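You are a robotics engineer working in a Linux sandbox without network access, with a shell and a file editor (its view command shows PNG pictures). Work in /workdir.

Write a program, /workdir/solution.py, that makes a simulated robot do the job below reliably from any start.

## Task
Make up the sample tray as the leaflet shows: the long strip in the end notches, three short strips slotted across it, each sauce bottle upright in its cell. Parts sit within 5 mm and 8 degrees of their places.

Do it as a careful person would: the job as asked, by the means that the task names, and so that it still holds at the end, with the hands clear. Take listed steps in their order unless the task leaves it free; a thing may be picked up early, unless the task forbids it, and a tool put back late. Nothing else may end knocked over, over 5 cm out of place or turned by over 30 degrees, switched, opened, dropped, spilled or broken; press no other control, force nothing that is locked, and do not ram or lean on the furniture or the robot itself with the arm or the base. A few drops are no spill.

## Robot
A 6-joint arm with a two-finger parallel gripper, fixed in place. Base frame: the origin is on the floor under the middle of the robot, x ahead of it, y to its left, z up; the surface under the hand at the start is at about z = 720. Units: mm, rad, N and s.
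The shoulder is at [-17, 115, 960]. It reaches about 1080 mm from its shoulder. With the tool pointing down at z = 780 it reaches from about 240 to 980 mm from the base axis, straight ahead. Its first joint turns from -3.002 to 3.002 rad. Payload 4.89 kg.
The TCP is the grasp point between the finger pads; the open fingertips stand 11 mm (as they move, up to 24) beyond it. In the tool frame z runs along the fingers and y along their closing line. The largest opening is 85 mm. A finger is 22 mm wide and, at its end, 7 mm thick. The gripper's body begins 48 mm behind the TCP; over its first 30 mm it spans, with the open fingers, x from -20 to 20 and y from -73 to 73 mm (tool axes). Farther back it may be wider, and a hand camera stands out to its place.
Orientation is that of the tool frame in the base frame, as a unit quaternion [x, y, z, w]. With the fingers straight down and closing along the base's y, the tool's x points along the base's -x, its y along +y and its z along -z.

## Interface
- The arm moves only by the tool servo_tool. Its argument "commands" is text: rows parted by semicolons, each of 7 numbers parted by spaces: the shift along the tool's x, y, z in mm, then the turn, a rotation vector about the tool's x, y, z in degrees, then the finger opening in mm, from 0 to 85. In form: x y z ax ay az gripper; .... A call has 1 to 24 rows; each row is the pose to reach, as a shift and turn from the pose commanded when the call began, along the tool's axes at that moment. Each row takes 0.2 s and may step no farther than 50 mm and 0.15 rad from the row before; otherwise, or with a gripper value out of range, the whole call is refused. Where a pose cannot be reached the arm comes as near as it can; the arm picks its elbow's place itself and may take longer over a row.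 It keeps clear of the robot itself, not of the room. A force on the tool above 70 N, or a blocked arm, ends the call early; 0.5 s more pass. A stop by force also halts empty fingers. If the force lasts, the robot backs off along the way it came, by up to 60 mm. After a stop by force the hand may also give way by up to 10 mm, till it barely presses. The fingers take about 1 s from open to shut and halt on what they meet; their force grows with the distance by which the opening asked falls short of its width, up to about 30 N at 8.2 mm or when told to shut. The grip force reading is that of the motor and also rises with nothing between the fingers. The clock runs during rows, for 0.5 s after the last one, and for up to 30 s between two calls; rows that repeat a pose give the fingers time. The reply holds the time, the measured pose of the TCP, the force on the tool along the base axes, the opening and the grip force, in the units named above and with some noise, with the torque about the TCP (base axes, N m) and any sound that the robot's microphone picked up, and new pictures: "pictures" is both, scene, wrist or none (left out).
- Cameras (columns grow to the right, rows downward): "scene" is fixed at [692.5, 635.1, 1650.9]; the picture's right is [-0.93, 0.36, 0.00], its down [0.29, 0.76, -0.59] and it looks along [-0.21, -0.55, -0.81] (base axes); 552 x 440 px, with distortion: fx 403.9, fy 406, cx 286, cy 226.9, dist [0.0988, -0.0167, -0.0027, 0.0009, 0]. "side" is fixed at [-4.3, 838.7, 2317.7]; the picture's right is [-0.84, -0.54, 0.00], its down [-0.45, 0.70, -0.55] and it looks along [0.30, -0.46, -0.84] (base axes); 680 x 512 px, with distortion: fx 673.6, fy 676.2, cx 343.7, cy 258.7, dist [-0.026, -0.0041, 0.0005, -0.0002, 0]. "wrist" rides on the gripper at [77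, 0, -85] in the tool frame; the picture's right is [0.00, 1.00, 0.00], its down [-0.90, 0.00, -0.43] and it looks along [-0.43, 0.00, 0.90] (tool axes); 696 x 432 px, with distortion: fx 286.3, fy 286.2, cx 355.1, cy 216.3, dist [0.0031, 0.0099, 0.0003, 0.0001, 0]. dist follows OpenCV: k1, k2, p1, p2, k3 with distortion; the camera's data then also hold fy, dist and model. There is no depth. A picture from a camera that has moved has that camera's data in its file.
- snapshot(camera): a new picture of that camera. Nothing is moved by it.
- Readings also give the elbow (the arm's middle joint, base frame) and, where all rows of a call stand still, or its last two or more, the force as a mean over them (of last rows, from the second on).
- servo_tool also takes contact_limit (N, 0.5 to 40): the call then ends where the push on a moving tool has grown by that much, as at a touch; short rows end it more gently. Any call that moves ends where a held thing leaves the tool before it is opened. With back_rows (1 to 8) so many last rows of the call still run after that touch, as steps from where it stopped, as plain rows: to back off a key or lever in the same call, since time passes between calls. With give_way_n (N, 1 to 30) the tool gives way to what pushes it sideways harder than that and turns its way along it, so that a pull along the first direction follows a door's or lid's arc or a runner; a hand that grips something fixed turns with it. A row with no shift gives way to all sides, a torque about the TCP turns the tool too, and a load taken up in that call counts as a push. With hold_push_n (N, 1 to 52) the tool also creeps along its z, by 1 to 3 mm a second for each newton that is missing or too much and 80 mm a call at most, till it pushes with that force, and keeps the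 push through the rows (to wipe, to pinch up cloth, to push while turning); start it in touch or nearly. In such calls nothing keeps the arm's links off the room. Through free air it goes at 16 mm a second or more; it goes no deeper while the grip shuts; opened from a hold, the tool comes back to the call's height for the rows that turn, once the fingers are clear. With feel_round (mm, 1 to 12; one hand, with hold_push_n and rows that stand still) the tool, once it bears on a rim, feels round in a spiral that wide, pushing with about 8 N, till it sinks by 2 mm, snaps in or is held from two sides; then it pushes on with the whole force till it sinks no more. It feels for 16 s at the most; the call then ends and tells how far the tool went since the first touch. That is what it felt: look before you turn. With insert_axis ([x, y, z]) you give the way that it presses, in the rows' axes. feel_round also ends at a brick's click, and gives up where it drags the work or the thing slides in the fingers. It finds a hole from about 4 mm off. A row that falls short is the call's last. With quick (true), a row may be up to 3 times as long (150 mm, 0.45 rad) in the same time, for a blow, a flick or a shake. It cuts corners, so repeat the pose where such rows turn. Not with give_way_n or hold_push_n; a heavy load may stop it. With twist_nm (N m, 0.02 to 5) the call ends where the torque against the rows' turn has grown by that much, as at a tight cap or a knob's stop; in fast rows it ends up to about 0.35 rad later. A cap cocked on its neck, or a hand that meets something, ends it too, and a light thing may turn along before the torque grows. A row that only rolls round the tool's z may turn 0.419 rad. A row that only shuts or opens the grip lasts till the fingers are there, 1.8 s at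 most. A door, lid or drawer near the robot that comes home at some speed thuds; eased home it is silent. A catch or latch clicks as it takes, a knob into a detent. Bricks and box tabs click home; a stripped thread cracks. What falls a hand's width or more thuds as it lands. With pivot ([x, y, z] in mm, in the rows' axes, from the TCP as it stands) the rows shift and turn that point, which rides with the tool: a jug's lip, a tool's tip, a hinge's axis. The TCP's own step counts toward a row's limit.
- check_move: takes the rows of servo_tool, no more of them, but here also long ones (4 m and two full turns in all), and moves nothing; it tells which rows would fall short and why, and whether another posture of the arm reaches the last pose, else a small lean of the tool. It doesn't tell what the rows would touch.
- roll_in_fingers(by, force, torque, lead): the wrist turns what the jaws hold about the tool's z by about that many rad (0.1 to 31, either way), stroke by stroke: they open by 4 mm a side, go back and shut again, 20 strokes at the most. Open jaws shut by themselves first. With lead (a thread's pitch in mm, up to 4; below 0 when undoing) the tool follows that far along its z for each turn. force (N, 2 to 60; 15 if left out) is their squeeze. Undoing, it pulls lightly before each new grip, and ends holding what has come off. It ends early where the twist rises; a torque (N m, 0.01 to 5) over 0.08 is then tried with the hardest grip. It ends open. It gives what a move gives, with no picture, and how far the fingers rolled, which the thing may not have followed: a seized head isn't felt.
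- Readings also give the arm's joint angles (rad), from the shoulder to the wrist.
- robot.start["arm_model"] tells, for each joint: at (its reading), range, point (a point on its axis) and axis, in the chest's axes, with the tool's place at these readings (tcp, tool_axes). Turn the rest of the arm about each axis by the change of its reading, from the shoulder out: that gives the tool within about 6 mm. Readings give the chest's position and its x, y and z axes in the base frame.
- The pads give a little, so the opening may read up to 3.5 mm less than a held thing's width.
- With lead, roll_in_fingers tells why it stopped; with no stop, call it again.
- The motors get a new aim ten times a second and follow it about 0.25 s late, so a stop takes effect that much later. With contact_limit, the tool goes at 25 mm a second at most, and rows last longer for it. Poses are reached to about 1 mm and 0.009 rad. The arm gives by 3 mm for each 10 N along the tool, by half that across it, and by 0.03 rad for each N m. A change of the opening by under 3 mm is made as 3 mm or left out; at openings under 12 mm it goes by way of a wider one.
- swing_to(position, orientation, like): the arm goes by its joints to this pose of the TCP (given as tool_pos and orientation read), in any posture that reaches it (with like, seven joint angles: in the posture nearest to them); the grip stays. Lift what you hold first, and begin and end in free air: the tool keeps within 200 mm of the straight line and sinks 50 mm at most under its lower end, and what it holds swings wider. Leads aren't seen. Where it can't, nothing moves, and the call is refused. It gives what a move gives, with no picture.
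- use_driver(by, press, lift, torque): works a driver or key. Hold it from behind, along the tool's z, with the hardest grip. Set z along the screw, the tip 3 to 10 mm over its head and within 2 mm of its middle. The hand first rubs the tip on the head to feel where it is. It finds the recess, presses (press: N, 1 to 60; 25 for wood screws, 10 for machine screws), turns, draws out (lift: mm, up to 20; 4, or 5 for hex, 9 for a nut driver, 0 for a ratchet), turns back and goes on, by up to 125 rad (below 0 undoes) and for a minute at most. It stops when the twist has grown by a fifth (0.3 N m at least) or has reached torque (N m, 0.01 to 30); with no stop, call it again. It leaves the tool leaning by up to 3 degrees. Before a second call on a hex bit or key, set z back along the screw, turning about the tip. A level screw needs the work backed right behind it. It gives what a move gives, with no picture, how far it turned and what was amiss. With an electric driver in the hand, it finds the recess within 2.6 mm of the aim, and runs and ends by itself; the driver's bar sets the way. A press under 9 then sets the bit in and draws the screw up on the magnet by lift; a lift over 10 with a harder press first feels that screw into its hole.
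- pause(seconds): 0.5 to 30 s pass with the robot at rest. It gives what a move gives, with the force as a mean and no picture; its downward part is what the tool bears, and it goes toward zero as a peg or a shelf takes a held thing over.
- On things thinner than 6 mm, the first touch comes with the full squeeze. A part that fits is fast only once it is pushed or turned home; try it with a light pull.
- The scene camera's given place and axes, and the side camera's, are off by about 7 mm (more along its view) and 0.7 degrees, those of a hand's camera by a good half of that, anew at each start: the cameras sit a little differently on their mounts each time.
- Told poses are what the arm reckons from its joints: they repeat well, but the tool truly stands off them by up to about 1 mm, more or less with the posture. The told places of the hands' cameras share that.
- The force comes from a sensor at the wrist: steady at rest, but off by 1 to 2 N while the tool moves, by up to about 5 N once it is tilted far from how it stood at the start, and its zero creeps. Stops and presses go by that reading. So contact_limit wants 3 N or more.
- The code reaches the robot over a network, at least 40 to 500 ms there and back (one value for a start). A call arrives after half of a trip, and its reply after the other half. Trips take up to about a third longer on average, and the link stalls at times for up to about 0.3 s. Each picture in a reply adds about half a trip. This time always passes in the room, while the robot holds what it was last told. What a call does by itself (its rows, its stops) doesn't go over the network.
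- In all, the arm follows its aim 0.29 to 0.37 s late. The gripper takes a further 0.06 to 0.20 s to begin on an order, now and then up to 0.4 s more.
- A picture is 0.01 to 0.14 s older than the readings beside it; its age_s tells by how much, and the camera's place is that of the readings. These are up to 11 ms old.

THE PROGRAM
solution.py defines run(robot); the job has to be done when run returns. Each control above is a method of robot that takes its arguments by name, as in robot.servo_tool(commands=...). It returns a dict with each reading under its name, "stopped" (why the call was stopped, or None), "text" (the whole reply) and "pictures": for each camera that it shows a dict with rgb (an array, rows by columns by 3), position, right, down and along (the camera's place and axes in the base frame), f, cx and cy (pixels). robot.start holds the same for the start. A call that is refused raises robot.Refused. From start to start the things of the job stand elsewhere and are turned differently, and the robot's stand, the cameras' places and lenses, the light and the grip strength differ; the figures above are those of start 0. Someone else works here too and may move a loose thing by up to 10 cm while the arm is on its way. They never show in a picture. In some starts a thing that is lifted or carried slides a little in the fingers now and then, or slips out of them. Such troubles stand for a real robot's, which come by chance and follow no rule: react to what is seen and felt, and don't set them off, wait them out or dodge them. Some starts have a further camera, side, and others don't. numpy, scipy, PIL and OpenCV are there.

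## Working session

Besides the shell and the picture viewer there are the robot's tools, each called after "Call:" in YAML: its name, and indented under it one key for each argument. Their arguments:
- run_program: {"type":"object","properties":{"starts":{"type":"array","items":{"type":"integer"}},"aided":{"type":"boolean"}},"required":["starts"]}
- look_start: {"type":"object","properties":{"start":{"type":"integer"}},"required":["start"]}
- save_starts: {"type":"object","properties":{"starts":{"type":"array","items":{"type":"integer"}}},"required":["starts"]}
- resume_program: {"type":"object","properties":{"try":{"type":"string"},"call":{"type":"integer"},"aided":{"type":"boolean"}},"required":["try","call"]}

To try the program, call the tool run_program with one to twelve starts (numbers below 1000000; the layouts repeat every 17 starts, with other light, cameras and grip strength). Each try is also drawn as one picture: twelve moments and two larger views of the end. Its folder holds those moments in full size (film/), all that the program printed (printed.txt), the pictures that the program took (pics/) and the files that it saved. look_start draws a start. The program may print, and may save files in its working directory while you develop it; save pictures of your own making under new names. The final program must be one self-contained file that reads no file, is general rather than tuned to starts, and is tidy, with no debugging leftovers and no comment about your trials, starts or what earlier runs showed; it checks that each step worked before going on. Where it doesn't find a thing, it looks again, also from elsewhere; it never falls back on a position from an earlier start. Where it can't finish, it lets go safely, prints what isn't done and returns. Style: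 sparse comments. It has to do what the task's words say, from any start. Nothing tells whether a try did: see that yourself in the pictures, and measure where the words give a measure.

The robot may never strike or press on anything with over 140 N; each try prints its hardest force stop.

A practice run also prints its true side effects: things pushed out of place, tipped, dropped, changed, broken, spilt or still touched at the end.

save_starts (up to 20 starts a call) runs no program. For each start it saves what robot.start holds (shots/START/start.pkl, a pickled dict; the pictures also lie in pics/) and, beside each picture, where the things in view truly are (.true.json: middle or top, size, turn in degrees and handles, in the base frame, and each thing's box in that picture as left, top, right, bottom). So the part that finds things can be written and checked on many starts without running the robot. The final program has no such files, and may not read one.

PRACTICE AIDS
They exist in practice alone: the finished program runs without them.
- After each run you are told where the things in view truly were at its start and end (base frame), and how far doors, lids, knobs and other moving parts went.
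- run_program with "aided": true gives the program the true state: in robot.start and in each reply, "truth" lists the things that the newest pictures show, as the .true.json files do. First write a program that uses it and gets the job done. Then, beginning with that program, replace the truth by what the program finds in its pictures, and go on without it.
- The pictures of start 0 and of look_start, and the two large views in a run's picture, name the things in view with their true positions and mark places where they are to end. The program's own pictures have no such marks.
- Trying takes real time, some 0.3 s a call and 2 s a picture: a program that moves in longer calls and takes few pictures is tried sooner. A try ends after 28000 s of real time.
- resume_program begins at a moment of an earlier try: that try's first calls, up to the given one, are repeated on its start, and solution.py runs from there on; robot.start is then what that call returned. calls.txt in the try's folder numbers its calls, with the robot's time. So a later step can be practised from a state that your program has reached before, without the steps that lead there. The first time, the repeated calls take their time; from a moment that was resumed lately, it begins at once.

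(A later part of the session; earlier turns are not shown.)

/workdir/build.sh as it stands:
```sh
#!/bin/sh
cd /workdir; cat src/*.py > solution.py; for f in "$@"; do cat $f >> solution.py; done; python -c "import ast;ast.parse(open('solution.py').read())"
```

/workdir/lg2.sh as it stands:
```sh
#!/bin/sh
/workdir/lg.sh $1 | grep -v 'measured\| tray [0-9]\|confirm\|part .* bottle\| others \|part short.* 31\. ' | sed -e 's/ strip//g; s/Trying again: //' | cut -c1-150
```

```bash
cd /workdir; cat src/e_job.py
```

```text
# ---------------------------------------------------------------- the work place

EYE, SIGHT = np.array([77, 0, -84]), unit(np.array([-0.27, 0, 1]))
DETOURS = sorted(product(range(0, 61, 12), range(-48, 49, 6), range(-48, 49, 6)), key=lambda d: np.hypot(d[0] / 2, np.hypot(*d[1:])))
BOARD_AREA, WORK_AREA = ((-150, 150), (-420, 420)), ((-190, 180), (-600, 600))
TABLE = Prism(rectangle(800, 1220), -50, 0, None, (), 400)
BALL = Prism(rectangle(50, 50), 0, 48, None, (), 30)
IN_RAIL = pose((0, 0, 31), ON_EDGE)
ANY_WAY = (20, 20, 10, 15, 15, 15)
SEAT = TRAY_FLOOR + STRIP_HIGH / 2
STAGES = [[Thing(LONG, pose((0, 0, SEAT), turn(UP, 90) @ ON_EDGE))],
          [Thing(SHORT, pose((0, k * PITCH, SEAT), ON_EDGE)) for k in (-1, 0, 1)],
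          *([Thing(BOTTLES[colour], pose((x * PITCH, (1.5 - k) * PITCH, TRAY_FLOOR))) for k, colour in enumerate(row)]
            for x, row in zip((0.5, -0.5), ROWS))]
PLACES = sum(STAGES, [])


class Bench:
    """Looks at the work place and keeps track of what is where."""

    def __init__(self, arm):
        self.arm = arm
        self.board = self.tray = None
        self.loose, self.rails, self.others, self.filled = [], [], [], []
        self.surveys, self.chance = 0, np.random.default_rng(0)
        self.fell_at = None

    def level(self, height):
        return self.board[2, 3] + height

    @property
    def headroom(self):
        return self.level(TRAY_FLOOR + BOTTLE_HIGH + 20)

    def over_tray(self, point, margin=0):
        return (abs(apply(inverse(self.tray), point)[:2]) < np.array(TRAY_SIZE) / 2 + margin).all()

    def ground(self, point):
        """The height of what a thing would stand on at that point."""
        if self.over_tray(point):
            return self.level(TRAY_FLOOR)
        on_board = (abs(apply(inverse(self.board), point)[:2]) < np.array(BOARD_SIZE) / 2 + 3).all()
        return self.level(0 if on_board else -BOARD_THICK)

    def grounded(self, T, height=0):
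        return shifted(T, (self.ground(T[:3, 3]) + height - T[2, 3]) * UP)

    def stances(self, T):
        """The pose on the ground there; near an edge, on the ground of either side."""
        return [shifted(T, (z - T[2, 3]) * UP) for z in {self.ground(T[:3, 3] + [*step, 0]) for step in circle(12)}]

    def in_tray(self, without=None):
        return [place.moved(self.tray) for place in self.filled if place is not without]

    def around(self, point, without=None):
        """The known things that may hide something at that point."""
        things = [t for t in self.loose + self.others if t is not without] + self.in_tray(without) + [Thing(TRAY, self.tray)]
        return [t for t in things if t.distance(point) < 150]

    def wall_room(self, T):
        """The room that wrist and hand leave to the leaflet and to the table's end, where a wall with a ledge may stand."""
        spheres = self.arm.spheres(T, 60)
        x, y, z = apply(inverse(self.board), spheres[:, :3]).T
        return (np.minimum(592 + y, np.maximum(175 + 0.5 * z - x, z - 270)) - spheres[:, 3]).min()

    def floor(self):
        return [Thing(BOARD, self.board), Thing(TABLE, self.board @ pose((TABLE_EDGE + 400, 0, -BOARD_THICK)))]

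    def room(self, spheres, without=None, floor=True):
        """The least distance from the spheres to anything known."""
        things = [t for t in self.loose + self.rails + self.others if t is not without] + self.in_tray(without)
        things += [Thing(TRAY, self.tray)] + floor * self.floor()
        return min((t.distance(spheres[:, :3]) - spheres[:, 3]).min() for t in things)

    def hand_room(self, T, gap, without=None, floor=True):
        """The room for the hand at T and on its way in; far below zero where the arm can't get there."""
        before = T @ pose((0, 0, -60))
        if not all(self.arm.reaches(P) and self.wall_room(P) > 4 for P in (T, before)):
            return -100
        return self.room(np.vstack([self.arm.spheres(T @ pose(-back * UP), gap) for back in (0, 25, 60)]), without, floor)

    def free_spots(self, near, yaws):
        """Poses on the board, the nearest to that point of it first."""
        spots = sorted(corners(range(-100, 101, 25), range(-350, 351, 35), [0]), key=lambda p: np.linalg.norm(p - near))
        return [self.board @ pose(spot, turn(UP, yaw)) for spot, yaw in product(spots, yaws)]

    def look(self, at, distance, yaw=0, tilt=0, roll=0):
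        """A picture of the point from that far off, with the hand turned against the board as nearly as given as it can."""
        arm = self.arm
        for less, more_tilt, more_roll in DETOURS:
            R = turn(X, more_roll) @ turn(Y, more_tilt) @ turn(UP, yaw - less * np.sign(yaw)) @ turn(Y, tilt) @ turn(X, roll)
            R = self.board[:3, :3] @ R @ DOWN
            goal = pose(at - R @ (SIGHT * distance + EYE), R)
            goal[2, 3] = max(goal[2, 3], self.headroom + arm.depth(goal))
            if self.wall_room(goal) > 15 and abs(arm.posture(goal)[1]) < 160 and arm.reaches(goal):
                return arm.travel(goal, self.headroom, None if arm.held else 85, look=True)
        raise Setback("there is no place to look from")

    def overview(self):
        """Pictures along the board, each time from slightly different places."""
        x, y = ((0, 0), (35, 40), (-30, -35))[self.surveys % 3]
        self.surveys += 1
        stations = np.array([370, 235, 40, -160, -340]) + y
        if apply(inverse(self.board), self.arm.aim[:3, 3])[1] < 0:
            stations = stations[::-1]
        return [self.look(apply(self.board, (x, s, 40)), 400) for s in stations]

    def tray_views(self, turns, distance=240):
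        yaw = heading((inverse(self.board) @ self.tray)[:3, 0])
        return [self.look(apply(self.tray, TRAY_HIGH * UP), distance, yaw + a, tilt, roll) for a, tilt, roll in turns]

    def find_board(self):
        views = [View(picture, Camera()) for name, picture in self.arm.robot.start["pictures"].items() if name != "wrist"]
        views.append(self.arm.view())
        top = pose((0, 0, 720 + BOARD_THICK))
        for bearing in (0, 40, -40, None):
            found = search(views, "wood", top, ((-500, 1400), (-1300, 1300)), [(0, BOARD.polygon)], range(-90, 90, 3), cell=10, rim=20)
            if found and found[0][1] > 0.35:
                break
            if bearing is None:
                raise Setback("the board is not to be seen")
            views.append(self.arm.travel(pose(R=turn(UP, bearing)) @ pose((560, 80, 1120), DOWN), 1030, look=True))
        self.board = found[0][0]
        if self.board[:2, 0] @ self.board[:2, 3] < 0:
            self.board = self.board @ pose(R=turn(UP, 180))

    def get_bearings(self):
        """Finds the board and the tray, learns the wrist camera on them, and finds the parts."""
        if self.board is None:
            self.find_board()
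        views = self.overview()
        spots = apply(self.board, corners(range(-130, 131, 10), range(-400, 401, 10), [0]))
        tones = np.vstack([v.sample(v.tones, v.project(spots))[v.sample(v.clear, v.project(spots)) > 0.9] for v in views])
        self.arm.camera.wood = np.median(tones[tones[:, 0] > np.median(tones[:, 0])], 0)
        for T, _ in search(views, "wood", self.board, ((-280, 280), (-580, 580)), [(0, BOARD.polygon)], range(-6, 7, 2), cell=5, rim=15):
            self.board, _ = fit(views, BOARD, T, (30, 30, 0, 0, 0, 5), (15, 10, 5, 3))
        self.find_tray(views, least=0.15)
        near = self.tray_views(((90, 0, 0), (90, -22, 0), (0, -22, 0), (-90, -22, 0), (-90, 0, 0), (0, 0, 0)), 230)
        tray, support = fit(near + views, TRAY, self.tray, (30, 30, 0, 0, 0, 10), (10, 6, 3, 2, 1.5), calibrate=True)
        if support < 0.7:
            self.arm.camera.seat = np.eye(4)
            raise Setback("the pictures of the tray do not agree")
        self.board, _ = fit(views, BOARD, tray @ inverse(self.tray) @ self.board, (30, 30, 0, 0, 0, 5), (12, 6, 3, 2))
        self.tray = tray
        self.find_parts(views)

    def fit_tray(self, views, T, reaches):
        among = [place.moved(T) for place in self.filled] + [t for t in self.loose if t.distance(T[:3, 3]) < 200]
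        return fit(views, TRAY, T, (30, 30, 0, 0, 0, 10), reaches, among)

    def find_tray(self, views, least=0.45):
        slices = [(TRAY_HIGH, TRAY.polygon), (TRAY_HIGH / 2, TRAY.polygon)]
        found = [T for T, _ in search(views, "tray", self.board, ((-130, 130), (-380, 380)), slices, range(-90, 90, 5), count=4)]
        found += [] if self.tray is None else [self.tray]
        tray, support = max((self.fit_tray(views, T, (10, 5, 3, 2)) for T in found), key=lambda f: f[1], default=(None, 0))
        if support < least:
            raise Setback("the tray is not to be seen")
        self.tray = tray

    def follow_tray(self, views):
        """Brings the tray's pose up to date, looking farther afield if it has been moved."""
        tray, support = self.fit_tray(views, self.tray, (4, 2, 1.5))
        if support < 0.6 or apart(tray, self.tray) > 3:
            self.find_tray(self.overview())
            tray, support = self.fit_tray(self.tray_views(((0, -15, 15), (0, 0, -15))), self.tray, (4, 2, 1.5))
            if support < 0.5:
                raise Setback("the tray is not to be seen")
        self.tray = tray

    def open_places(self):
        """The empty places of the first stage that is not finished."""
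        return next(filter(None, ([place for place in stage if place not in self.filled] for stage in STAGES)), [])

    def missing(self, shape):
        return sum(t.shape is shape for t in PLACES) - sum(t.shape is shape for t in self.filled + self.loose)

    def is_new(self, thing):
        return not any(thing.overlaps(t) for t in self.in_tray() + self.loose)

    def adopt(self, things, least):
        for thing in sorted(things, key=lambda t: -t.support - 0.15 * (t.shape is LONG)):
            if thing.support > least and self.missing(thing.shape) > 0 and self.is_new(thing):
                self.loose.append(thing)

    def blobs(self, views, colour, heights, count):
        """Patches of that colour that no known part accounts for."""
        found = [(T @ pose(z * UP), score) for z in heights for T, score in search(views, colour, self.board, WORK_AREA, [(z, circle(19))], count=12)]
        return [T for T, score in sorted(found, key=lambda f: -f[1])
                if score > 0.25 and all(t.distance(T[:3, 3]) > 12 for t in self.in_tray() + self.loose)][:count]

    def find_parts(self, views, found=()):
        self.loose, found = [], list(found)
        for colour, shape in BOTTLES.items():
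            if self.missing(shape):
                for T, _ in search(views, colour, self.board, WORK_AREA, [(58, circle(18)), (88, circle(10))], count=6):
                    found += [Thing(shape, *fit(views, shape, P, (20, 20, 0, 0, 0, 0))) for P in self.stances(T)]
                for T, _ in search(views, colour, self.board, WORK_AREA, [(14, Bottle.SIDE)], range(0, 360, 10), count=3):
                    T = self.grounded(T, BODY_R) @ pose((-BOTTLE_HIGH / 2, 0, 0), ON_SIDE)
                    found.append(Thing(shape, *fit(views, shape, T, (20, 20, 2, 1, 1, 15))))
        for shape in filter(self.missing, (LONG, SHORT)):
            top_edge = [(59, rectangle(shape.length, 4))]
            for T, _ in search(views, "cut", self.board, BOARD_AREA, top_edge, count=8, cell=2, rim=8, spacing=(60, 20)):
                T, support = fit(views, shape, T @ IN_RAIL, (20, 20, 0, 0, 0, 3))
                off_rail = min((apart(rail.pose @ IN_RAIL, T) for rail in self.rails), default=0) > 15
                found.append(Thing(shape, T, support - 0.15 * off_rail))
        self.adopt(found, 0.4)
        for shape in filter(self.missing, BOTTLES.values()):
            guesses = [T for blob in self.blobs(views, shape.stuff, (20, 50, 80, 110), 4) for T in tumbled(views, shape, blob[:3, 3])]
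            self.adopt([Thing(shape, *fit(views, shape, T, ANY_WAY, (12, 8, 4, 2), self.around(T[:3, 3]), pose(apply(T, 50 * UP))))
                        for T in guesses], 0.45)
        self.others = [Thing(BALL, T @ pose(-25 * UP)) for T in self.blobs(views, "red", (25,), 2)]
        if not self.rails:
            self.rails = [Thing(Prism(rectangle(t.shape.length - 20, 22), 0, 14, None, (), 10), t.pose @ inverse(IN_RAIL))
                          for t in self.loose if not t.is_bottle]

    def all_round(self, point):
        return [self.look(point, 240, 0, tilt, roll) for tilt, roll in ((-22, -30), (-22, 30), (25, 30), (25, -30))]

    def cover(self, views, without=None):
        things = [t for t in self.loose + self.rails if t is not without] + self.in_tray() + [Thing(TRAY, self.tray)]
        for view in views:
            view.cover(np.vstack([t.skin() for t in things]))

    def rests(self, strip, slack):
        """Whether a strip could lie so: on something, and not in it."""
        return self.is_new(strip) and abs(self.room(np.pad(strip.skin(), ((0, 0), (0, 1))))) < slack

    def strips_in(self, views, shape, planes):
        """Fallen strips that the pictures may show near these planes, the likeliest first."""
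        self.cover(views)
        guesses = [T for T in search_planes(views, shape, planes) if self.rests(Thing(shape, T), 15)][:24]
        strips = [Thing(shape, *climb(views, shape, T, (4, 4, 5, 8, 8, 4), 8)) for T in guesses]
        return sorted((t for t in strips if t.support > 0.1 and self.rests(t, 7)), key=lambda t: -t.support)

    def candidates(self, views, shape):
        """Yields what may be a fallen strip: first near where it fell, and level ones before those that lean."""
        leans = [turn(UP, yaw) @ turn(X, tilt) for tilt, step in ((30, 45), (60, 30), (85, 30)) for yaw in range(0, 360, step)]
        spots = [self.tray[:3, 3]] + [rail.pose[:3, 3] for rail in self.rails[self.surveys % 2::2]]
        for k, spot in enumerate(spots if self.fell_at is None else [self.fell_at, *spots, self.fell_at]):
            centre = self.grounded(pose(spot, self.board[:3, :3]), 35)
            near = views + self.all_round(centre[:3, 3])
            tiles = [centre] if k else [centre] + [self.board @ pose((x, y, 35)) for x in (-90, 110) for y in range(-480, 541, 204)]
            yield from self.strips_in(near, shape, [shifted(T, z * UP) for T in tiles for z in (-45, -33, -20, -5, 10, 25)])[:3]
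            centre = centre @ twist(self.chance.normal(size=6) * (5, 5, 5, 4, 4, 9) * (k > 0))
            planes = [centre @ pose(R[:, 2] * depth, R) for R in leans for depth in range(-120, 121, 15) if abs(R[2, 2] * depth) < 65]
            yield from self.strips_in(near, shape, planes)[:3]

    def find_fallen(self, views, shape):
        seen = []
        for strip in self.candidates(views, shape):
            if all(strip.support > 1.2 * t.support or np.linalg.norm(strip.middle - t.middle) > 25 for t in seen):
                self.examine(strip)
                seen.append(strip)
                if strip.support > 0.21:
                    break
        self.adopt(sorted(seen, key=lambda t: t.support)[-1:], 0.16)

    def examine(self, strip):
        """Looks at a fallen strip from all round and corrects its pose."""
        views = self.all_round(strip.middle)
        self.cover(views, strip)
        tries = [climb(views, strip.shape, strip.pose @ pose(R=turn(UP, yaw)), (3, 3, 4, 6, 6, 3)) for yaw in (0, 180)]
        strip.pose, strip.support = max(tries, key=lambda t: t[1])
        flat = self.flattened(strip.pose)
        if abs(strip.pose[2, 2]) > 0.998 and apart(flat, strip.pose) < 3:
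            strip.pose, _ = climb(views, strip.shape, flat, (1, 1, 0, 0, 0, 1))

    def flattened(self, T):
        """A strip's pose once it has sunk flat on the ground."""
        return self.grounded(pose(T[:3, 3], swing(T[:3, 2], np.sign(T[2, 2]) * UP) @ T[:3, :3]), STRIP_THICK / 2)

    def survey(self):
        """Finds everything anew, whatever may have happened to it."""
        views = self.overview()
        self.find_tray(views)
        near = self.tray_views(((0, -20, 20), (0, 5, -20)))
        self.follow_tray(near)
        self.loose = []
        self.filled = [place for place in self.filled if not place.is_bottle or self.measure(place, near).support > 0.3]
        self.find_parts(views, [seen for seen in (self.measure(place, near) for place in self.open_places()) if seen.support > 0.6])
        for shape in filter(self.missing, {place.shape for place in self.open_places() if not place.is_bottle}):
            self.find_fallen(views, shape)

    def measure(self, place, views):
        """The part that is to be in that place, as the pictures show it."""
        meant = place.moved(self.tray)
        freedom, reaches = ((5, 5, 0, 0, 0, 0), (6, 3, 2, 1.5)) if place.is_bottle else ((1, 1, 1, 1, 1, 1), (3, 2, 1.5))
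        return Thing(place.shape, *fit(views, place.shape, meant.pose, freedom, reaches, self.around(meant.middle, place)))

    def in_rail(self, strip):
        return strip.upright and abs(strip.middle[2] - self.level(IN_RAIL[2, 3])) < 4

    def inspect(self, thing):
        """Looks at a loose part from near by and corrects its pose."""
        if thing.is_bottle and thing.upright:
            views, freedom = [self.look(thing.middle, 205)], (20, 20, 0, 0, 0, 0)
        elif thing.is_bottle:
            views, freedom = [self.look(thing.middle, 260, 0, tilt, roll) for tilt, roll in ((-15, -20), (10, 10))], ANY_WAY
        elif self.in_rail(thing):
            yaw = (heading((inverse(self.board) @ thing.pose)[:3, 0]) + 90) % 180 - 90
            views, freedom = [self.look(thing.middle, 220, yaw, roll=roll) for roll in (-14, 14)], (20, 20, 0, 0, 0, 5)
        else:
            views = None
            self.examine(thing)
        if views:
            among = self.around(thing.middle, thing)
            thing.pose, thing.support = fit(views, thing.shape, thing.pose, freedom, among=among, about=pose(thing.middle))
        if thing.support < (0.45 if views else 0.15):
            raise Setback(f"the {thing.name} is not where it was")
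```

```bash
cd /workdir; cat src/f_work.py
```

```text
# ---------------------------------------------------------------- the job

class Grip:
    """A way to take a part: the tool's pose in the part's frame, the opening to come with, and the width held."""

    def __init__(self, T, opening, width):
        self.pose, self.opening, self.width = T, opening, width
        self.by_edges = width == STRIP_HIGH


def top_grips(thing):
    """Grips from above on a part that stands."""
    if thing.is_bottle:
        return [Grip(pose((0, 0, 109), turn(UP, yaw) @ DOWN), 48, 2 * CAP_R) for yaw in range(0, 360, 15)]
    # A short strip is held beside its slot, so that the fingers pass the long strip.
    hold = pose((20 * (thing.shape is SHORT), 26, 0), ON_EDGE.T @ DOWN)
    return [Grip(pose(R=turn(Y, yaw)) @ hold, 20, STRIP_THICK) for yaw in (0, 180)]


def side_grips(bottle, holds, leans):
    """Grips on a bottle that has fallen. A lean below zero comes from the nozzle's side."""
    overhead = [UP] if abs(bottle.top[2]) < 0.9 else [turn(UP, yaw) @ X for yaw in range(0, 360, 45)]
    for side, (along, opening, width), lean in product(unit(np.cross(bottle.top, overhead)), holds, leans):
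        z = turn(side, lean) @ np.cross(bottle.top, side)
        for x in np.outer([1, -1] if abs(lean) < 40 else [np.sign(lean)], np.cross(side, z)):
            tool = pose(apply(bottle.pose, along * UP) - 5.5 * z, np.c_[x, np.cross(z, x), z])
            yield Grip(inverse(bottle.pose) @ tool, opening, width)


def face_grips(strip, sides=(0,), skews=(0,)):
    """Grips on a fallen strip's faces, over its top edge (side 0), an end (90, 270) or its bottom edge (180)."""
    for opening, side, skew, flip, overlap in product((28, 16), sides, skews, (0, 180), (16, 24)):
        out, shifts = (strip.shape.length / 2, (0, -15, 15)) if side % 180 else (STRIP_HIGH / 2, (-20, 20, -30, 30))
        for shift in shifts:
            edge = pose(R=turn(UP, side)) @ pose((shift, out, 0), turn(UP, skew))
            yield Grip(edge @ pose((0, tip_length(0) - overlap, 0), turn(Y, flip) @ ON_EDGE.T @ DOWN), opening, STRIP_THICK)


def edge_grips(strip):
    """Light grips across a strip that lies, by its long edges."""
    face_up = pose(R=turn(Y, 180 * (strip.pose[2, 2] < 0)))
    return [Grip(face_up @ pose((x, 0, tip_length(68)), turn(UP, yaw) @ DOWN), 68, STRIP_HIGH)
            for x in (0, -15, 15, -28, 28) for yaw in (0, 180)]


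BODY_HOLD, CAP_HOLD = (46, 57, 2 * BODY_R), (97, 34, 2 * CAP_R)
NUDGES = [(0, 0), (0, 1), (0, -1), (1, 0), (-1, 0), (1.4, 1.4), (-1.4, -1.4), (1.4, -1.4), (-1.4, 1.4), (0, 2.2), (0, -2.2), (2.6, 0), (-2.6, 0)]


class Job(Bench):
    def __init__(self, robot):
        super().__init__(Arm(robot))
        self.taken_at = None
        self.tried, self.redone, self.misses = [], [], 0

    def merit(self, T, opening, without=None, enough=6, floor=True):
        """Ranks tool poses: first by room, then by how little the hand has to turn."""
        turned = Rotation.from_matrix(T[:3, :3].T @ self.board[:3, :3] @ DOWN).magnitude()
        return min(self.hand_room(T, opening, without, floor), enough) - 0.3 * turned

    def ranked(self, thing, grips, least):
        """The grips that there is room for: the best first, and those already tried last."""
        rated = []
        for k, grip in enumerate(grips):
            T = thing.pose @ grip.pose
            merit = self.merit(T, grip.opening, thing, floor=not grip.by_edges)
            tries = sum(apart(T, P) < 10 and abs(T - P)[:3, :3].max() < 0.12 for P in self.tried)
            if merit > least:
                rated.append((3 * tries - merit + 1e-3 * k, grip))
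        return [grip for _, grip in sorted(rated, key=lambda r: r[0])]

    def take(self, thing, grip):
        arm, tool = self.arm, thing.pose @ grip.pose
        self.tried.append(tool)
        self.misses += 1
        arm.travel(tool @ pose((0, 0, -50)), self.headroom, grip.opening)
        if arm.move(tool @ pose((0, 0, 4 * grip.by_edges)), step=4, touch=5):
            if (inverse(tool) @ arm.tool)[2, 3] < -3:
                raise Setback(f"the fingers met something short of the {thing.name}")
            arm.move(arm.aim @ pose((0, 0, -1.5)))
        # Card buckles when it is squeezed edge to edge, so that grip only just closes on it.
        arm.move(opening=STRIP_HIGH - 2 if grip.by_edges else 0)
        if not max(grip.width - 5, 1.2) < arm.gap < grip.width + 3:
            raise Setback(f"the fingers missed the {thing.name}")
        self.loose.remove(thing)
        self.taken_at = arm.aim, grip.opening
        arm.held = Thing(thing.shape, inverse(arm.aim) @ thing.pose)
        arm.held.pose[1, 3] = 0
        arm.shift(30 * UP, step=8)
        self.check_hold()
        self.misses = 0

    def check_hold(self):
        if not self.arm.holds():
            raise Setback(f"the {self.arm.held.name} slipped out")

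    def release(self, opening, look=False):
        arm = self.arm
        arm.held = None
        arm.move(opening=opening)
        arm.move(arm.aim @ pose((0, 0, -60)), step=12, look=look)

    def set_down(self, tool, opening):
        """Lowers the held part till it rests, and lets go."""
        arm = self.arm
        arm.travel(shifted(tool, 35 * UP), self.headroom)
        self.check_hold()
        if arm.move(shifted(tool, -6 * UP), step=3, touch=4):
            arm.shift(UP)
        thing = arm.held.moved(tool)
        self.release(opening)
        self.loose.append(thing)
        return thing

    def clear_hand(self):
        """Puts back what is still held, and draws the hand away."""
        arm = self.arm
        if arm.holds():
            return self.set_down(*self.taken_at)
        if arm.held:
            arm.held, self.fell_at = None, arm.tool[:3, 3]
        if self.board is not None and arm.tool[2, 3] < self.headroom:
            with suppress(Setback):
                self.release(min(arm.gap + 10, 85))

    def seat_pose(self, place):
        """Where the tool has to be for the held part to sit in its place."""
        arm, target = self.arm, self.tray @ place.pose
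        turns = [turn(UP, yaw) for yaw in range(0, 360, 15)] if place.is_bottle else [np.eye(3), turn(Y, 180)]
        poses = [target @ pose(R=R) @ inverse(arm.held.pose) for R in turns]
        return max(poses, key=lambda T: self.merit(T, arm.gap + 8, enough=3))

    def insert(self, place):
        """Carries the held part over its place and feels it in. Returns how far above its seat the hand stopped."""
        arm = self.arm
        rise, slack, nudge = (150, 24, 2) if place.is_bottle else (70, 15, 1.1)
        view = arm.travel(shifted(self.seat_pose(place), rise * UP), self.headroom, look=True)
        self.check_hold()
        self.follow_tray([view])
        seat = self.seat_pose(place)
        if apart(arm.aim, shifted(seat, rise * UP)) > 5:
            arm.travel(shifted(seat, rise * UP), self.headroom)
        lift = rise
        for x, y in NUDGES:
            aim = shifted(seat, nudge * (seat[:3, :2] @ [x, y]) * [1, 1, 0])
            arm.move(shifted(aim, lift * UP))
            self.check_hold()
            touched = arm.move(shifted(aim, -4 * UP), step=4, touch=4.5)
            short = arm.tool[2, 3] - seat[2, 3]
            if short < slack:
                if place.is_bottle:
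                    # Going back to the cell's middle also straightens a short strip that stood askew.
                    arm.move(shifted(seat, (arm.aim[2, 3] - seat[2, 3] + 1.5 * touched) * UP), step=4)
                self.release(33 if place.is_bottle else 14, look=True)
                return short
            lift = short + 4
            arm.shift(4 * UP)
        raise Setback(f"the {place.name} does not go in")

    def press_home(self, place):
        """Pushes a strip down with the shut fingertips on both sides of its middle; true if it is down."""
        arm, strip, proud = self.arm, place.moved(self.tray), []
        yaw = (heading((inverse(self.board) @ strip.pose)[:3, 2]) + 90) % 180 - 90
        for side in (1, -1):
            spot = apply(strip.pose, (side * (70 if strip.shape is LONG else 22), STRIP_HIGH / 2, 0))
            tool = pose(spot + tip_length(0) * UP, self.board[:3, :3] @ turn(UP, yaw) @ DOWN)
            arm.travel(shifted(tool, 25 * UP), tool[2, 3], 0)
            arm.move(shifted(tool, -8 * UP), step=3, touch=12)
            proud.append(arm.tool[2, 3] - tool[2, 3])
        arm.shift(30 * UP)
        return np.abs(proud).max() < 3

    def confirm(self, place):
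        """Checks that pictures show the part in its place; where the first leaves doubt, it looks from both sides."""
        views = [self.arm.view()] if place.is_bottle else self.tray_views([(0, -20, 20)])
        self.follow_tray(views)
        seen = self.measure(place, views)
        if seen.support < 0.55 or self.offset(place, seen) > 3:
            self.judge(place, self.tray_views(((0, -25, -20), (0, 5, 20))), 0.4)

    def judge(self, place, views, least):
        """Takes a place as empty again if its part is not seen there, or if its bottle has to be set once more."""
        seen = self.measure(place, views)
        if seen.support < least:
            self.filled.remove(place)
            raise Setback(f"the {place.name} is not in its place")
        if place.is_bottle and self.offset(place, seen) > 3.3 and self.redone.count(place) < 3:
            self.redone.append(place)
            self.filled.remove(place)
            self.loose.append(seen)

    def offset(self, place, seen):
        return np.linalg.norm(seen.middle - place.moved(self.tray).middle)

    def shift_to(self, thing, grip, poses, margin=22, then=None):
        """Moves the part to the first of these poses that leaves room, also for the next grip; false if there is none."""
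        for T in poses:
            there = Thing(thing.shape, T)
            tool = there.pose @ grip.pose
            if (self.room(there.spheres(), thing, floor=False) > margin and self.hand_room(tool, grip.opening, thing, floor=False) > 5
                    and (then is None or then(there))):
                self.take(thing, grip)
                self.set_down(tool, grip.opening)
                return True
        return False

    def stand_up(self, bottle):
        """Stands a fallen bottle up, or else lays it in the open, where that can be done."""
        def righting_grips(thing):
            return self.ranked(thing, [*side_grips(thing, [BODY_HOLD], [-45]), *side_grips(thing, [CAP_HOLD], [-90, -65])], 0.5)

        spots = self.free_spots((-50, -230, 0), (-90, 90, 180, 0, -45, 45))
        for grip in righting_grips(bottle)[:3]:
            if self.shift_to(bottle, grip, [T @ pose(R=swing(bottle.top, UP) @ bottle.pose[:3, :3]) for T in spots]):
                return
        leans = (20, 30, 10, 0, -20, 45)
        grips = (self.ranked(bottle, side_grips(bottle, [BODY_HOLD], leans), 0)
                 or self.ranked(bottle, side_grips(bottle, [CAP_HOLD, BODY_HOLD], leans), -7))
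        for grip in grips[:3]:
            back = -unit(grip.pose[:3, 2] * [1, 1, 0])
            laid = pose((-BOTTLE_HIGH / 2, 0, BODY_R), np.array([UP, np.cross(back, UP), back]))
            if self.shift_to(bottle, grip, [T @ laid for T in spots], then=righting_grips):
                return
        raise Setback(f"there is no room to take the {bottle.name}")

    def slide(self, strip):
        """Draws a strip under the fingertips to where it lies flat with room beside it; false if it can't."""
        arm, end = self.arm, strip.shape.length / 2 - 15
        holds = sorted(apply(strip.pose, corners((0, -end, end), (0, -17, 17), [0])), key=lambda p: round(p[2] - strip.middle[2]))
        room = min(self.room(strip.spheres(), strip), 0) - 1.5
        for distance, bearing in product((30, 60, 100) if abs(strip.pose[2, 2]) > 0.8 else (), range(0, 360, 30)):
            way = turn(UP, bearing) @ self.board[:3, 0] * distance
            flat = Thing(strip.shape, self.flattened(shifted(strip.pose, way)))
            under = np.min([t.distance(flat.spheres()[:, :3]) for t in self.floor()], 0)
            steps = [pose(way * share) for share in (0, 0.2, 0.4, 0.7, 1)]
            if (abs(under - STRIP_THICK / 2).max() > 1 or self.room(flat.spheres(), strip, floor=False) < 12
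                    or any(self.room(strip.moved(step).spheres(), strip) < room for step in steps)):
                continue
            for hold, yaw in product(holds[:5], (0, 90, -90)):
                tool = pose(hold + tip_length(0) * UP, self.board[:3, :3] @ turn(UP, yaw) @ DOWN)
                if all(self.hand_room(step @ tool, 0, strip, floor=False) > 3 for step in steps):
                    arm.travel(shifted(tool, 25 * UP), self.headroom, 0)
                    arm.move(shifted(tool, -4 * UP), step=3, touch=4)
                    arm.shift(way, step=5, push=4)
                    arm.shift(30 * UP, step=12)
                    strip.pose, self.fell_at, self.misses = flat.pose, flat.middle, 0
                    return True
        return False

    def lay_over_edge(self, strip, least):
        """Takes a strip by its long edges and lays it with its top edge over the table's edge, beside the board."""
        flat = pose(STRIP_THICK / 2 * UP, turn(UP, 90) @ turn(Y, 180 * (strip.pose[2, 2] < 0)))
        beside = BOARD_SIZE[1] / 2 + strip.shape.length / 2 + 25
        poses = [self.board @ pose((TABLE_EDGE + 11, beside + y, -BOARD_THICK), turn(UP, yaw)) @ flat
                 for yaw, y in product((28, 20, 38), (0, 25))]
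        grips = [g for g in edge_grips(strip) if self.hand_room(strip.pose @ g.pose, g.opening, strip) > least + 0.3]
        return any(self.shift_to(strip, grip, poses, 8, lambda there: self.ranked(there, face_grips(there), 4))
                   for grip in self.ranked(strip, grips, least))

    def topple(self, strip, least):
        """Takes a strip by its faces at any edge, and lets it sink flat in the open."""
        for grip in self.ranked(strip, face_grips(strip, (0, 90, 180, 270), (0, -30, 30)), least)[:3]:
            leaning = pose(R=turn(X, 45) @ DOWN @ grip.pose[:3, :3].T)
            leaning[2, 3] = -apply(leaning, strip.shape.points)[:, 2].min()
            if self.shift_to(strip, grip, [T @ leaning for T in self.free_spots((-80, 150, 0), (0, 180, 90, -90))]):
                self.fell_at = self.loose[-1].middle
                self.survey()
                return True
        return False

    def lay_out(self, strip):
        """Brings a fallen strip a step nearer to where its top edge can be taken; after a miss, in another way."""
        ways = [(self.lay_over_edge, 0), (self.topple, 0), (self.slide,), (self.lay_over_edge, -5), (self.topple, -5)]
        first = self.misses % len(ways)
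        if not any(way(strip, *least) for way, *least in ways[first:] + ways[:first]):
            raise Setback(f"there is no room to take the {strip.name}")

    def ready_grips(self, thing):
        """Grips with which the part can go straight into the tray."""
        if thing.upright:
            return self.ranked(thing, top_grips(thing), -3)
        return [] if thing.is_bottle else self.ranked(thing, face_grips(thing), 0.5)

    def advance(self, places):
        """Does the next thing that is needed to fill one of these places."""
        def rank(pair):
            place, thing = pair
            stray = self.over_tray(thing.middle, 20) or not (thing.is_bottle or self.in_rail(thing))
            return self.offset(place, thing) > 12, not stray, not thing.upright, places.index(place), apart(thing.pose, self.tray)

        pairs = [(place, thing) for place in places for thing in self.loose if thing.shape is place.shape]
        if not pairs:
            raise Setback(f"no {places[0].name} is to be seen")
        place, thing = min(pairs, key=rank)
        if thing.upright and self.offset(place, thing) < 3:
            self.loose.remove(thing)
            short = np.inf
        else:
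            self.inspect(thing)
            grips = self.ready_grips(thing)
            if not grips:
                return self.stand_up(thing) if thing.is_bottle else self.lay_out(thing)
            self.take(thing, grips[0])
            short = self.insert(place)
        if not (place.is_bottle or short < 2 or self.press_home(place)):
            raise Setback(f"the {place.name} does not go down")
        self.filled.append(place)
        self.confirm(place)

    def review(self):
        views = self.tray_views(((0, -20, 22), (0, -20, -22), (0, 12, -22), (0, 12, 22)), 280)
        self.follow_tray(views)
        for place in PLACES[4:]:
            self.judge(place, views, 0.25)

    def work(self):
        """Goes on till the tray is made up, or till many steps in a row have brought it no further."""
        next_look, most, idle = self.get_bearings, 0, 0
        while idle < 20:
            try:
                if next_look:
                    self.clear_hand()
                    next_look()
                    next_look = None
                if self.open_places():
                    self.advance(self.open_places())
                if not self.open_places():
                    self.review()
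                    if not self.open_places():
                        return
            except (Setback, self.arm.robot.Refused) as setback:
                print(f"Trying again: {setback}")
                next_look = next_look or self.survey
            most, idle = (len(self.filled), 0) if len(self.filled) > most else (most, idle + 1)
        with suppress(Setback, self.arm.robot.Refused):
            self.clear_hand()
            self.arm.shift(max(self.arm.robot.start["tool_pos"][2] - self.arm.aim[2, 3], 0) * UP)


def run(robot):
    job = Job(robot)
    job.work()
    missing = [place.name for place in PLACES if place not in job.filled]
    print("Not in the tray: " + ", ".join(missing) if missing else "The tray is made up.")
```

```bash
cd /workdir; ./build.sh; cp -r src src_v20; wc -l solution.py; cat tail.py; cat drop2.py; cat lg3.sh
```

```text
1353 solution.py


# ================= dev tail
import pickle, time, traceback, functools, inspect as _ins, builtins
np.set_printoptions(suppress=True, precision=1, linewidth=200)
LOG, REC, STACK, CTX = [], [], [], {}
def say(*a):
    LOG.append('%3d ' % len(REC) + ' ' * len(STACK) + ' '.join(str(x) for x in a)); open('log.txt', 'a').write(LOG[-1] + '\n')
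def _loc(p):
    b = CTX['job'].board
    return np.asarray(p) if b is None else apply(inverse(b), p)
def _true(th):
    tr = CTX['job'].arm.reply.get('truth') or CTX.get('truth')
    if not tr: return ''
    key = 'tray' if th.shape is TRAY else th.name.split()[0] + (' sauce' if th.is_bottle else ' div')
    m = apply(th.pose, [0, 0, 21]) if th.shape is TRAY else th.middle
    c = [t for t in tr if key in t['name']]
    if not c: return ''
    t = min(c, key=lambda t: np.linalg.norm(np.array(t['centre']) - m))
    return 'err %s tilt %s' % (m - t['centre'], t['tilt'])
def _d(th): return '%s %s top %s s=%.2f %s' % (th.name, _loc(th.middle), (th.top * 100).round().astype(int), th.support, _true(th))
def _wrap(cls, name, after=None):
    f = getattr(cls, name)
    @functools.wraps(f)
    def g(self, *a, **k):
        if not after: say(name, *[_d(x) if isinstance(x, Thing) and x not in PLACES else x.name if isinstance(x, Thing) else '' for x in a])
        STACK.append(name)
        try: r = f(self, *a, **k)
        finally: STACK.pop()
        if after: after(self, r, *a)
        return r
    setattr(cls, name, g)
for n in 'get_bearings survey take insert set_down press_home confirm stand_up review lay_out slide topple lay_over_edge'.split():
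    if hasattr(Job, n): _wrap(Job, n)
_wrap(Job, 'inspect', lambda s, r, t: say('inspected', _d(t)))
_wrap(Job, 'find_parts', lambda s, r, *a: ([say('part', _d(t)) for t in s.loose], say('others', [_loc(t.pose[:3, 3]).round().tolist() for t in s.others])))
_wrap(Job, 'fit_tray', lambda s, r, v, T, *a: say('tray', len(v), _loc(r[0][:3, 3]), 'yaw %.2f d %.1f s=%.2f' % (heading((inverse(s.board) @ r[0])[:3, 0]), apart(r[0], T), r[1]), _true(Thing(TRAY, r[0]))))
_wrap(Job, 'measure', lambda s, r, p, *a: say('measured', _d(r), 'off', s.tray[:3, :3].T @ (r.middle - p.moved(s.tray).middle)))
class Proxy:
    def __init__(s, r): s.r = r; s.start = r.start; s.Refused = r.Refused; s.keep(r.start, {})
    def keep(s, o, k):
        q = dict(o)
        if q.get('truth'): CTX['truth'] = q['truth']
        q['pictures'] = {n: dict(p, rgb=cv2.imencode('.png', p['rgb'])[1]) for n, p in (o.get('pictures') or {}).items()}
        REC.append(('/'.join(STACK), k, q))
        if o.get('stopped') or 'out of reach' in o.get('text', ''): say('stop', (o['stopped'] or o['text'][:200])[:70], 'tcp', _loc(o['tool_pos']), 'F', o['force'], 'gap', o['finger_gap'])
        return o
    def __getattr__(s, n): return lambda **k: s.keep(getattr(s.r, n)(**k), k)
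_init = Job.__init__
def _new(self, robot): CTX['job'] = self; _init(self, robot)
Job.__init__ = _new
_run = run
def print(*a):
    say('PRINT', *a); CTX['n'] = CTX.get('n', 0) + 1
    if CTX['n'] < 6 or 'again' not in a[0]: builtins.print(a[0][:90])
def run(robot):
    t0 = time.process_time()
    try: _run(Proxy(robot))
    except Exception: say(traceback.format_exc()); builtins.print(traceback.format_exc()[-600:])
    finally:
        j = CTX['job']; say('cpu %.0f t %.0f mem %d' % (time.process_time() - t0, j.arm.reply['t'], __import__('resource').getrusage(0).ru_maxrss / 1000))
        open('log.txt', 'w').write('\n'.join(LOG) + '\n')
        pickle.dump(dict(rec=REC, seat=j.arm.camera.seat, wood=j.arm.camera.wood, board=j.board, tray=j.tray), open('rec.pkl', 'wb'))
_wrap(Job, 'examine', lambda s, r, t, *a: say('examined', _d(t)))
_wrap(Job, 'strips_in', lambda s, r, *a: say('strips_in', len(a[0]), len(a[2]), ' | '.join(_d(t) for t in r[:2])))

_keep = Proxy.keep
def _limit(s, o, k):
    if len(REC) > MAX_CALLS: raise RuntimeError('too many calls')
    return _keep(s, o, k)
MAX_CALLS = 520
Proxy.keep = _limit

P_STRIP, P_BOTTLE, MOST, STOP_AFTER, MAX_CALLS = 0.0, 0.3, 2, 99, 600
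_servo_state = dict(n=0, armed=False)
def _servo(self, **k):
    job = CTX['job']; arm = job.arm; st = _servo_state
    rng = st.setdefault('rng', np.random.default_rng(int(np.sum(list(self.start['pictures'].values())[-1]['rgb'][::7, ::7]))))
    rows = [r.split() for r in k['commands'].split(';')]
    way = np.array(rows[-1][:3], float) @ arm.aim[:3, :3].T
    if arm.held and STACK[-1:] == ['insert'] and np.hypot(*way[:2]) > 60 and st['n'] < MOST and rng.random() < (P_BOTTLE if arm.held.is_bottle else P_STRIP):
        st['n'] += 1
        at = int(rng.integers(0, len(rows)))
        rows = rows[:at + 3]
        for r in rows[at:]: r[6] = '40' if arm.held.is_bottle else '16'
        self.r.servo_tool(commands='; '.join(' '.join(r) for r in rows))
        o = dict(self.r.servo_tool(commands='0 0 0 0 0 0 0', pictures='scene')); o['stopped'] = 'forced drop'
        key = 'sauce' if arm.held.is_bottle else 'div'
        known = [t.middle for t in job.loose + job.in_tray()]
        say('FORCED', [(t['name'][:6], _loc(t['centre']).round().tolist(), t['yaw'], t['tilt']) for t in o.get('truth') or [] if key in t['name'] and all(np.linalg.norm(c - t['centre']) > 8 for c in known)])
        return self.keep(o, k)
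    return self.keep(self.r.servo_tool(**k), k)
Proxy.servo_tool = _servo
_advance = Job.advance
class Done(Exception): pass
def _adv(self, places):
    if len(self.filled) >= STOP_AFTER: raise Done()
    return _advance(self, places)
Job.advance = _adv
_run0 = _run
def _run(robot):
    try: _run0(robot)
    except Done: print('done early')
#!/bin/sh
/workdir/lg2.sh $1 | grep -v 'inspected\|survey\|get_bear\|part long.* 31\. \|insert ' | sed -e 's/ top \[/ [/g; s/tilt /t/g; s/| .*//; s/; the commanded pose is//' | grep -v '^ *[~^]\|^ File\|^ [a-z]' | cut -c1-125
```

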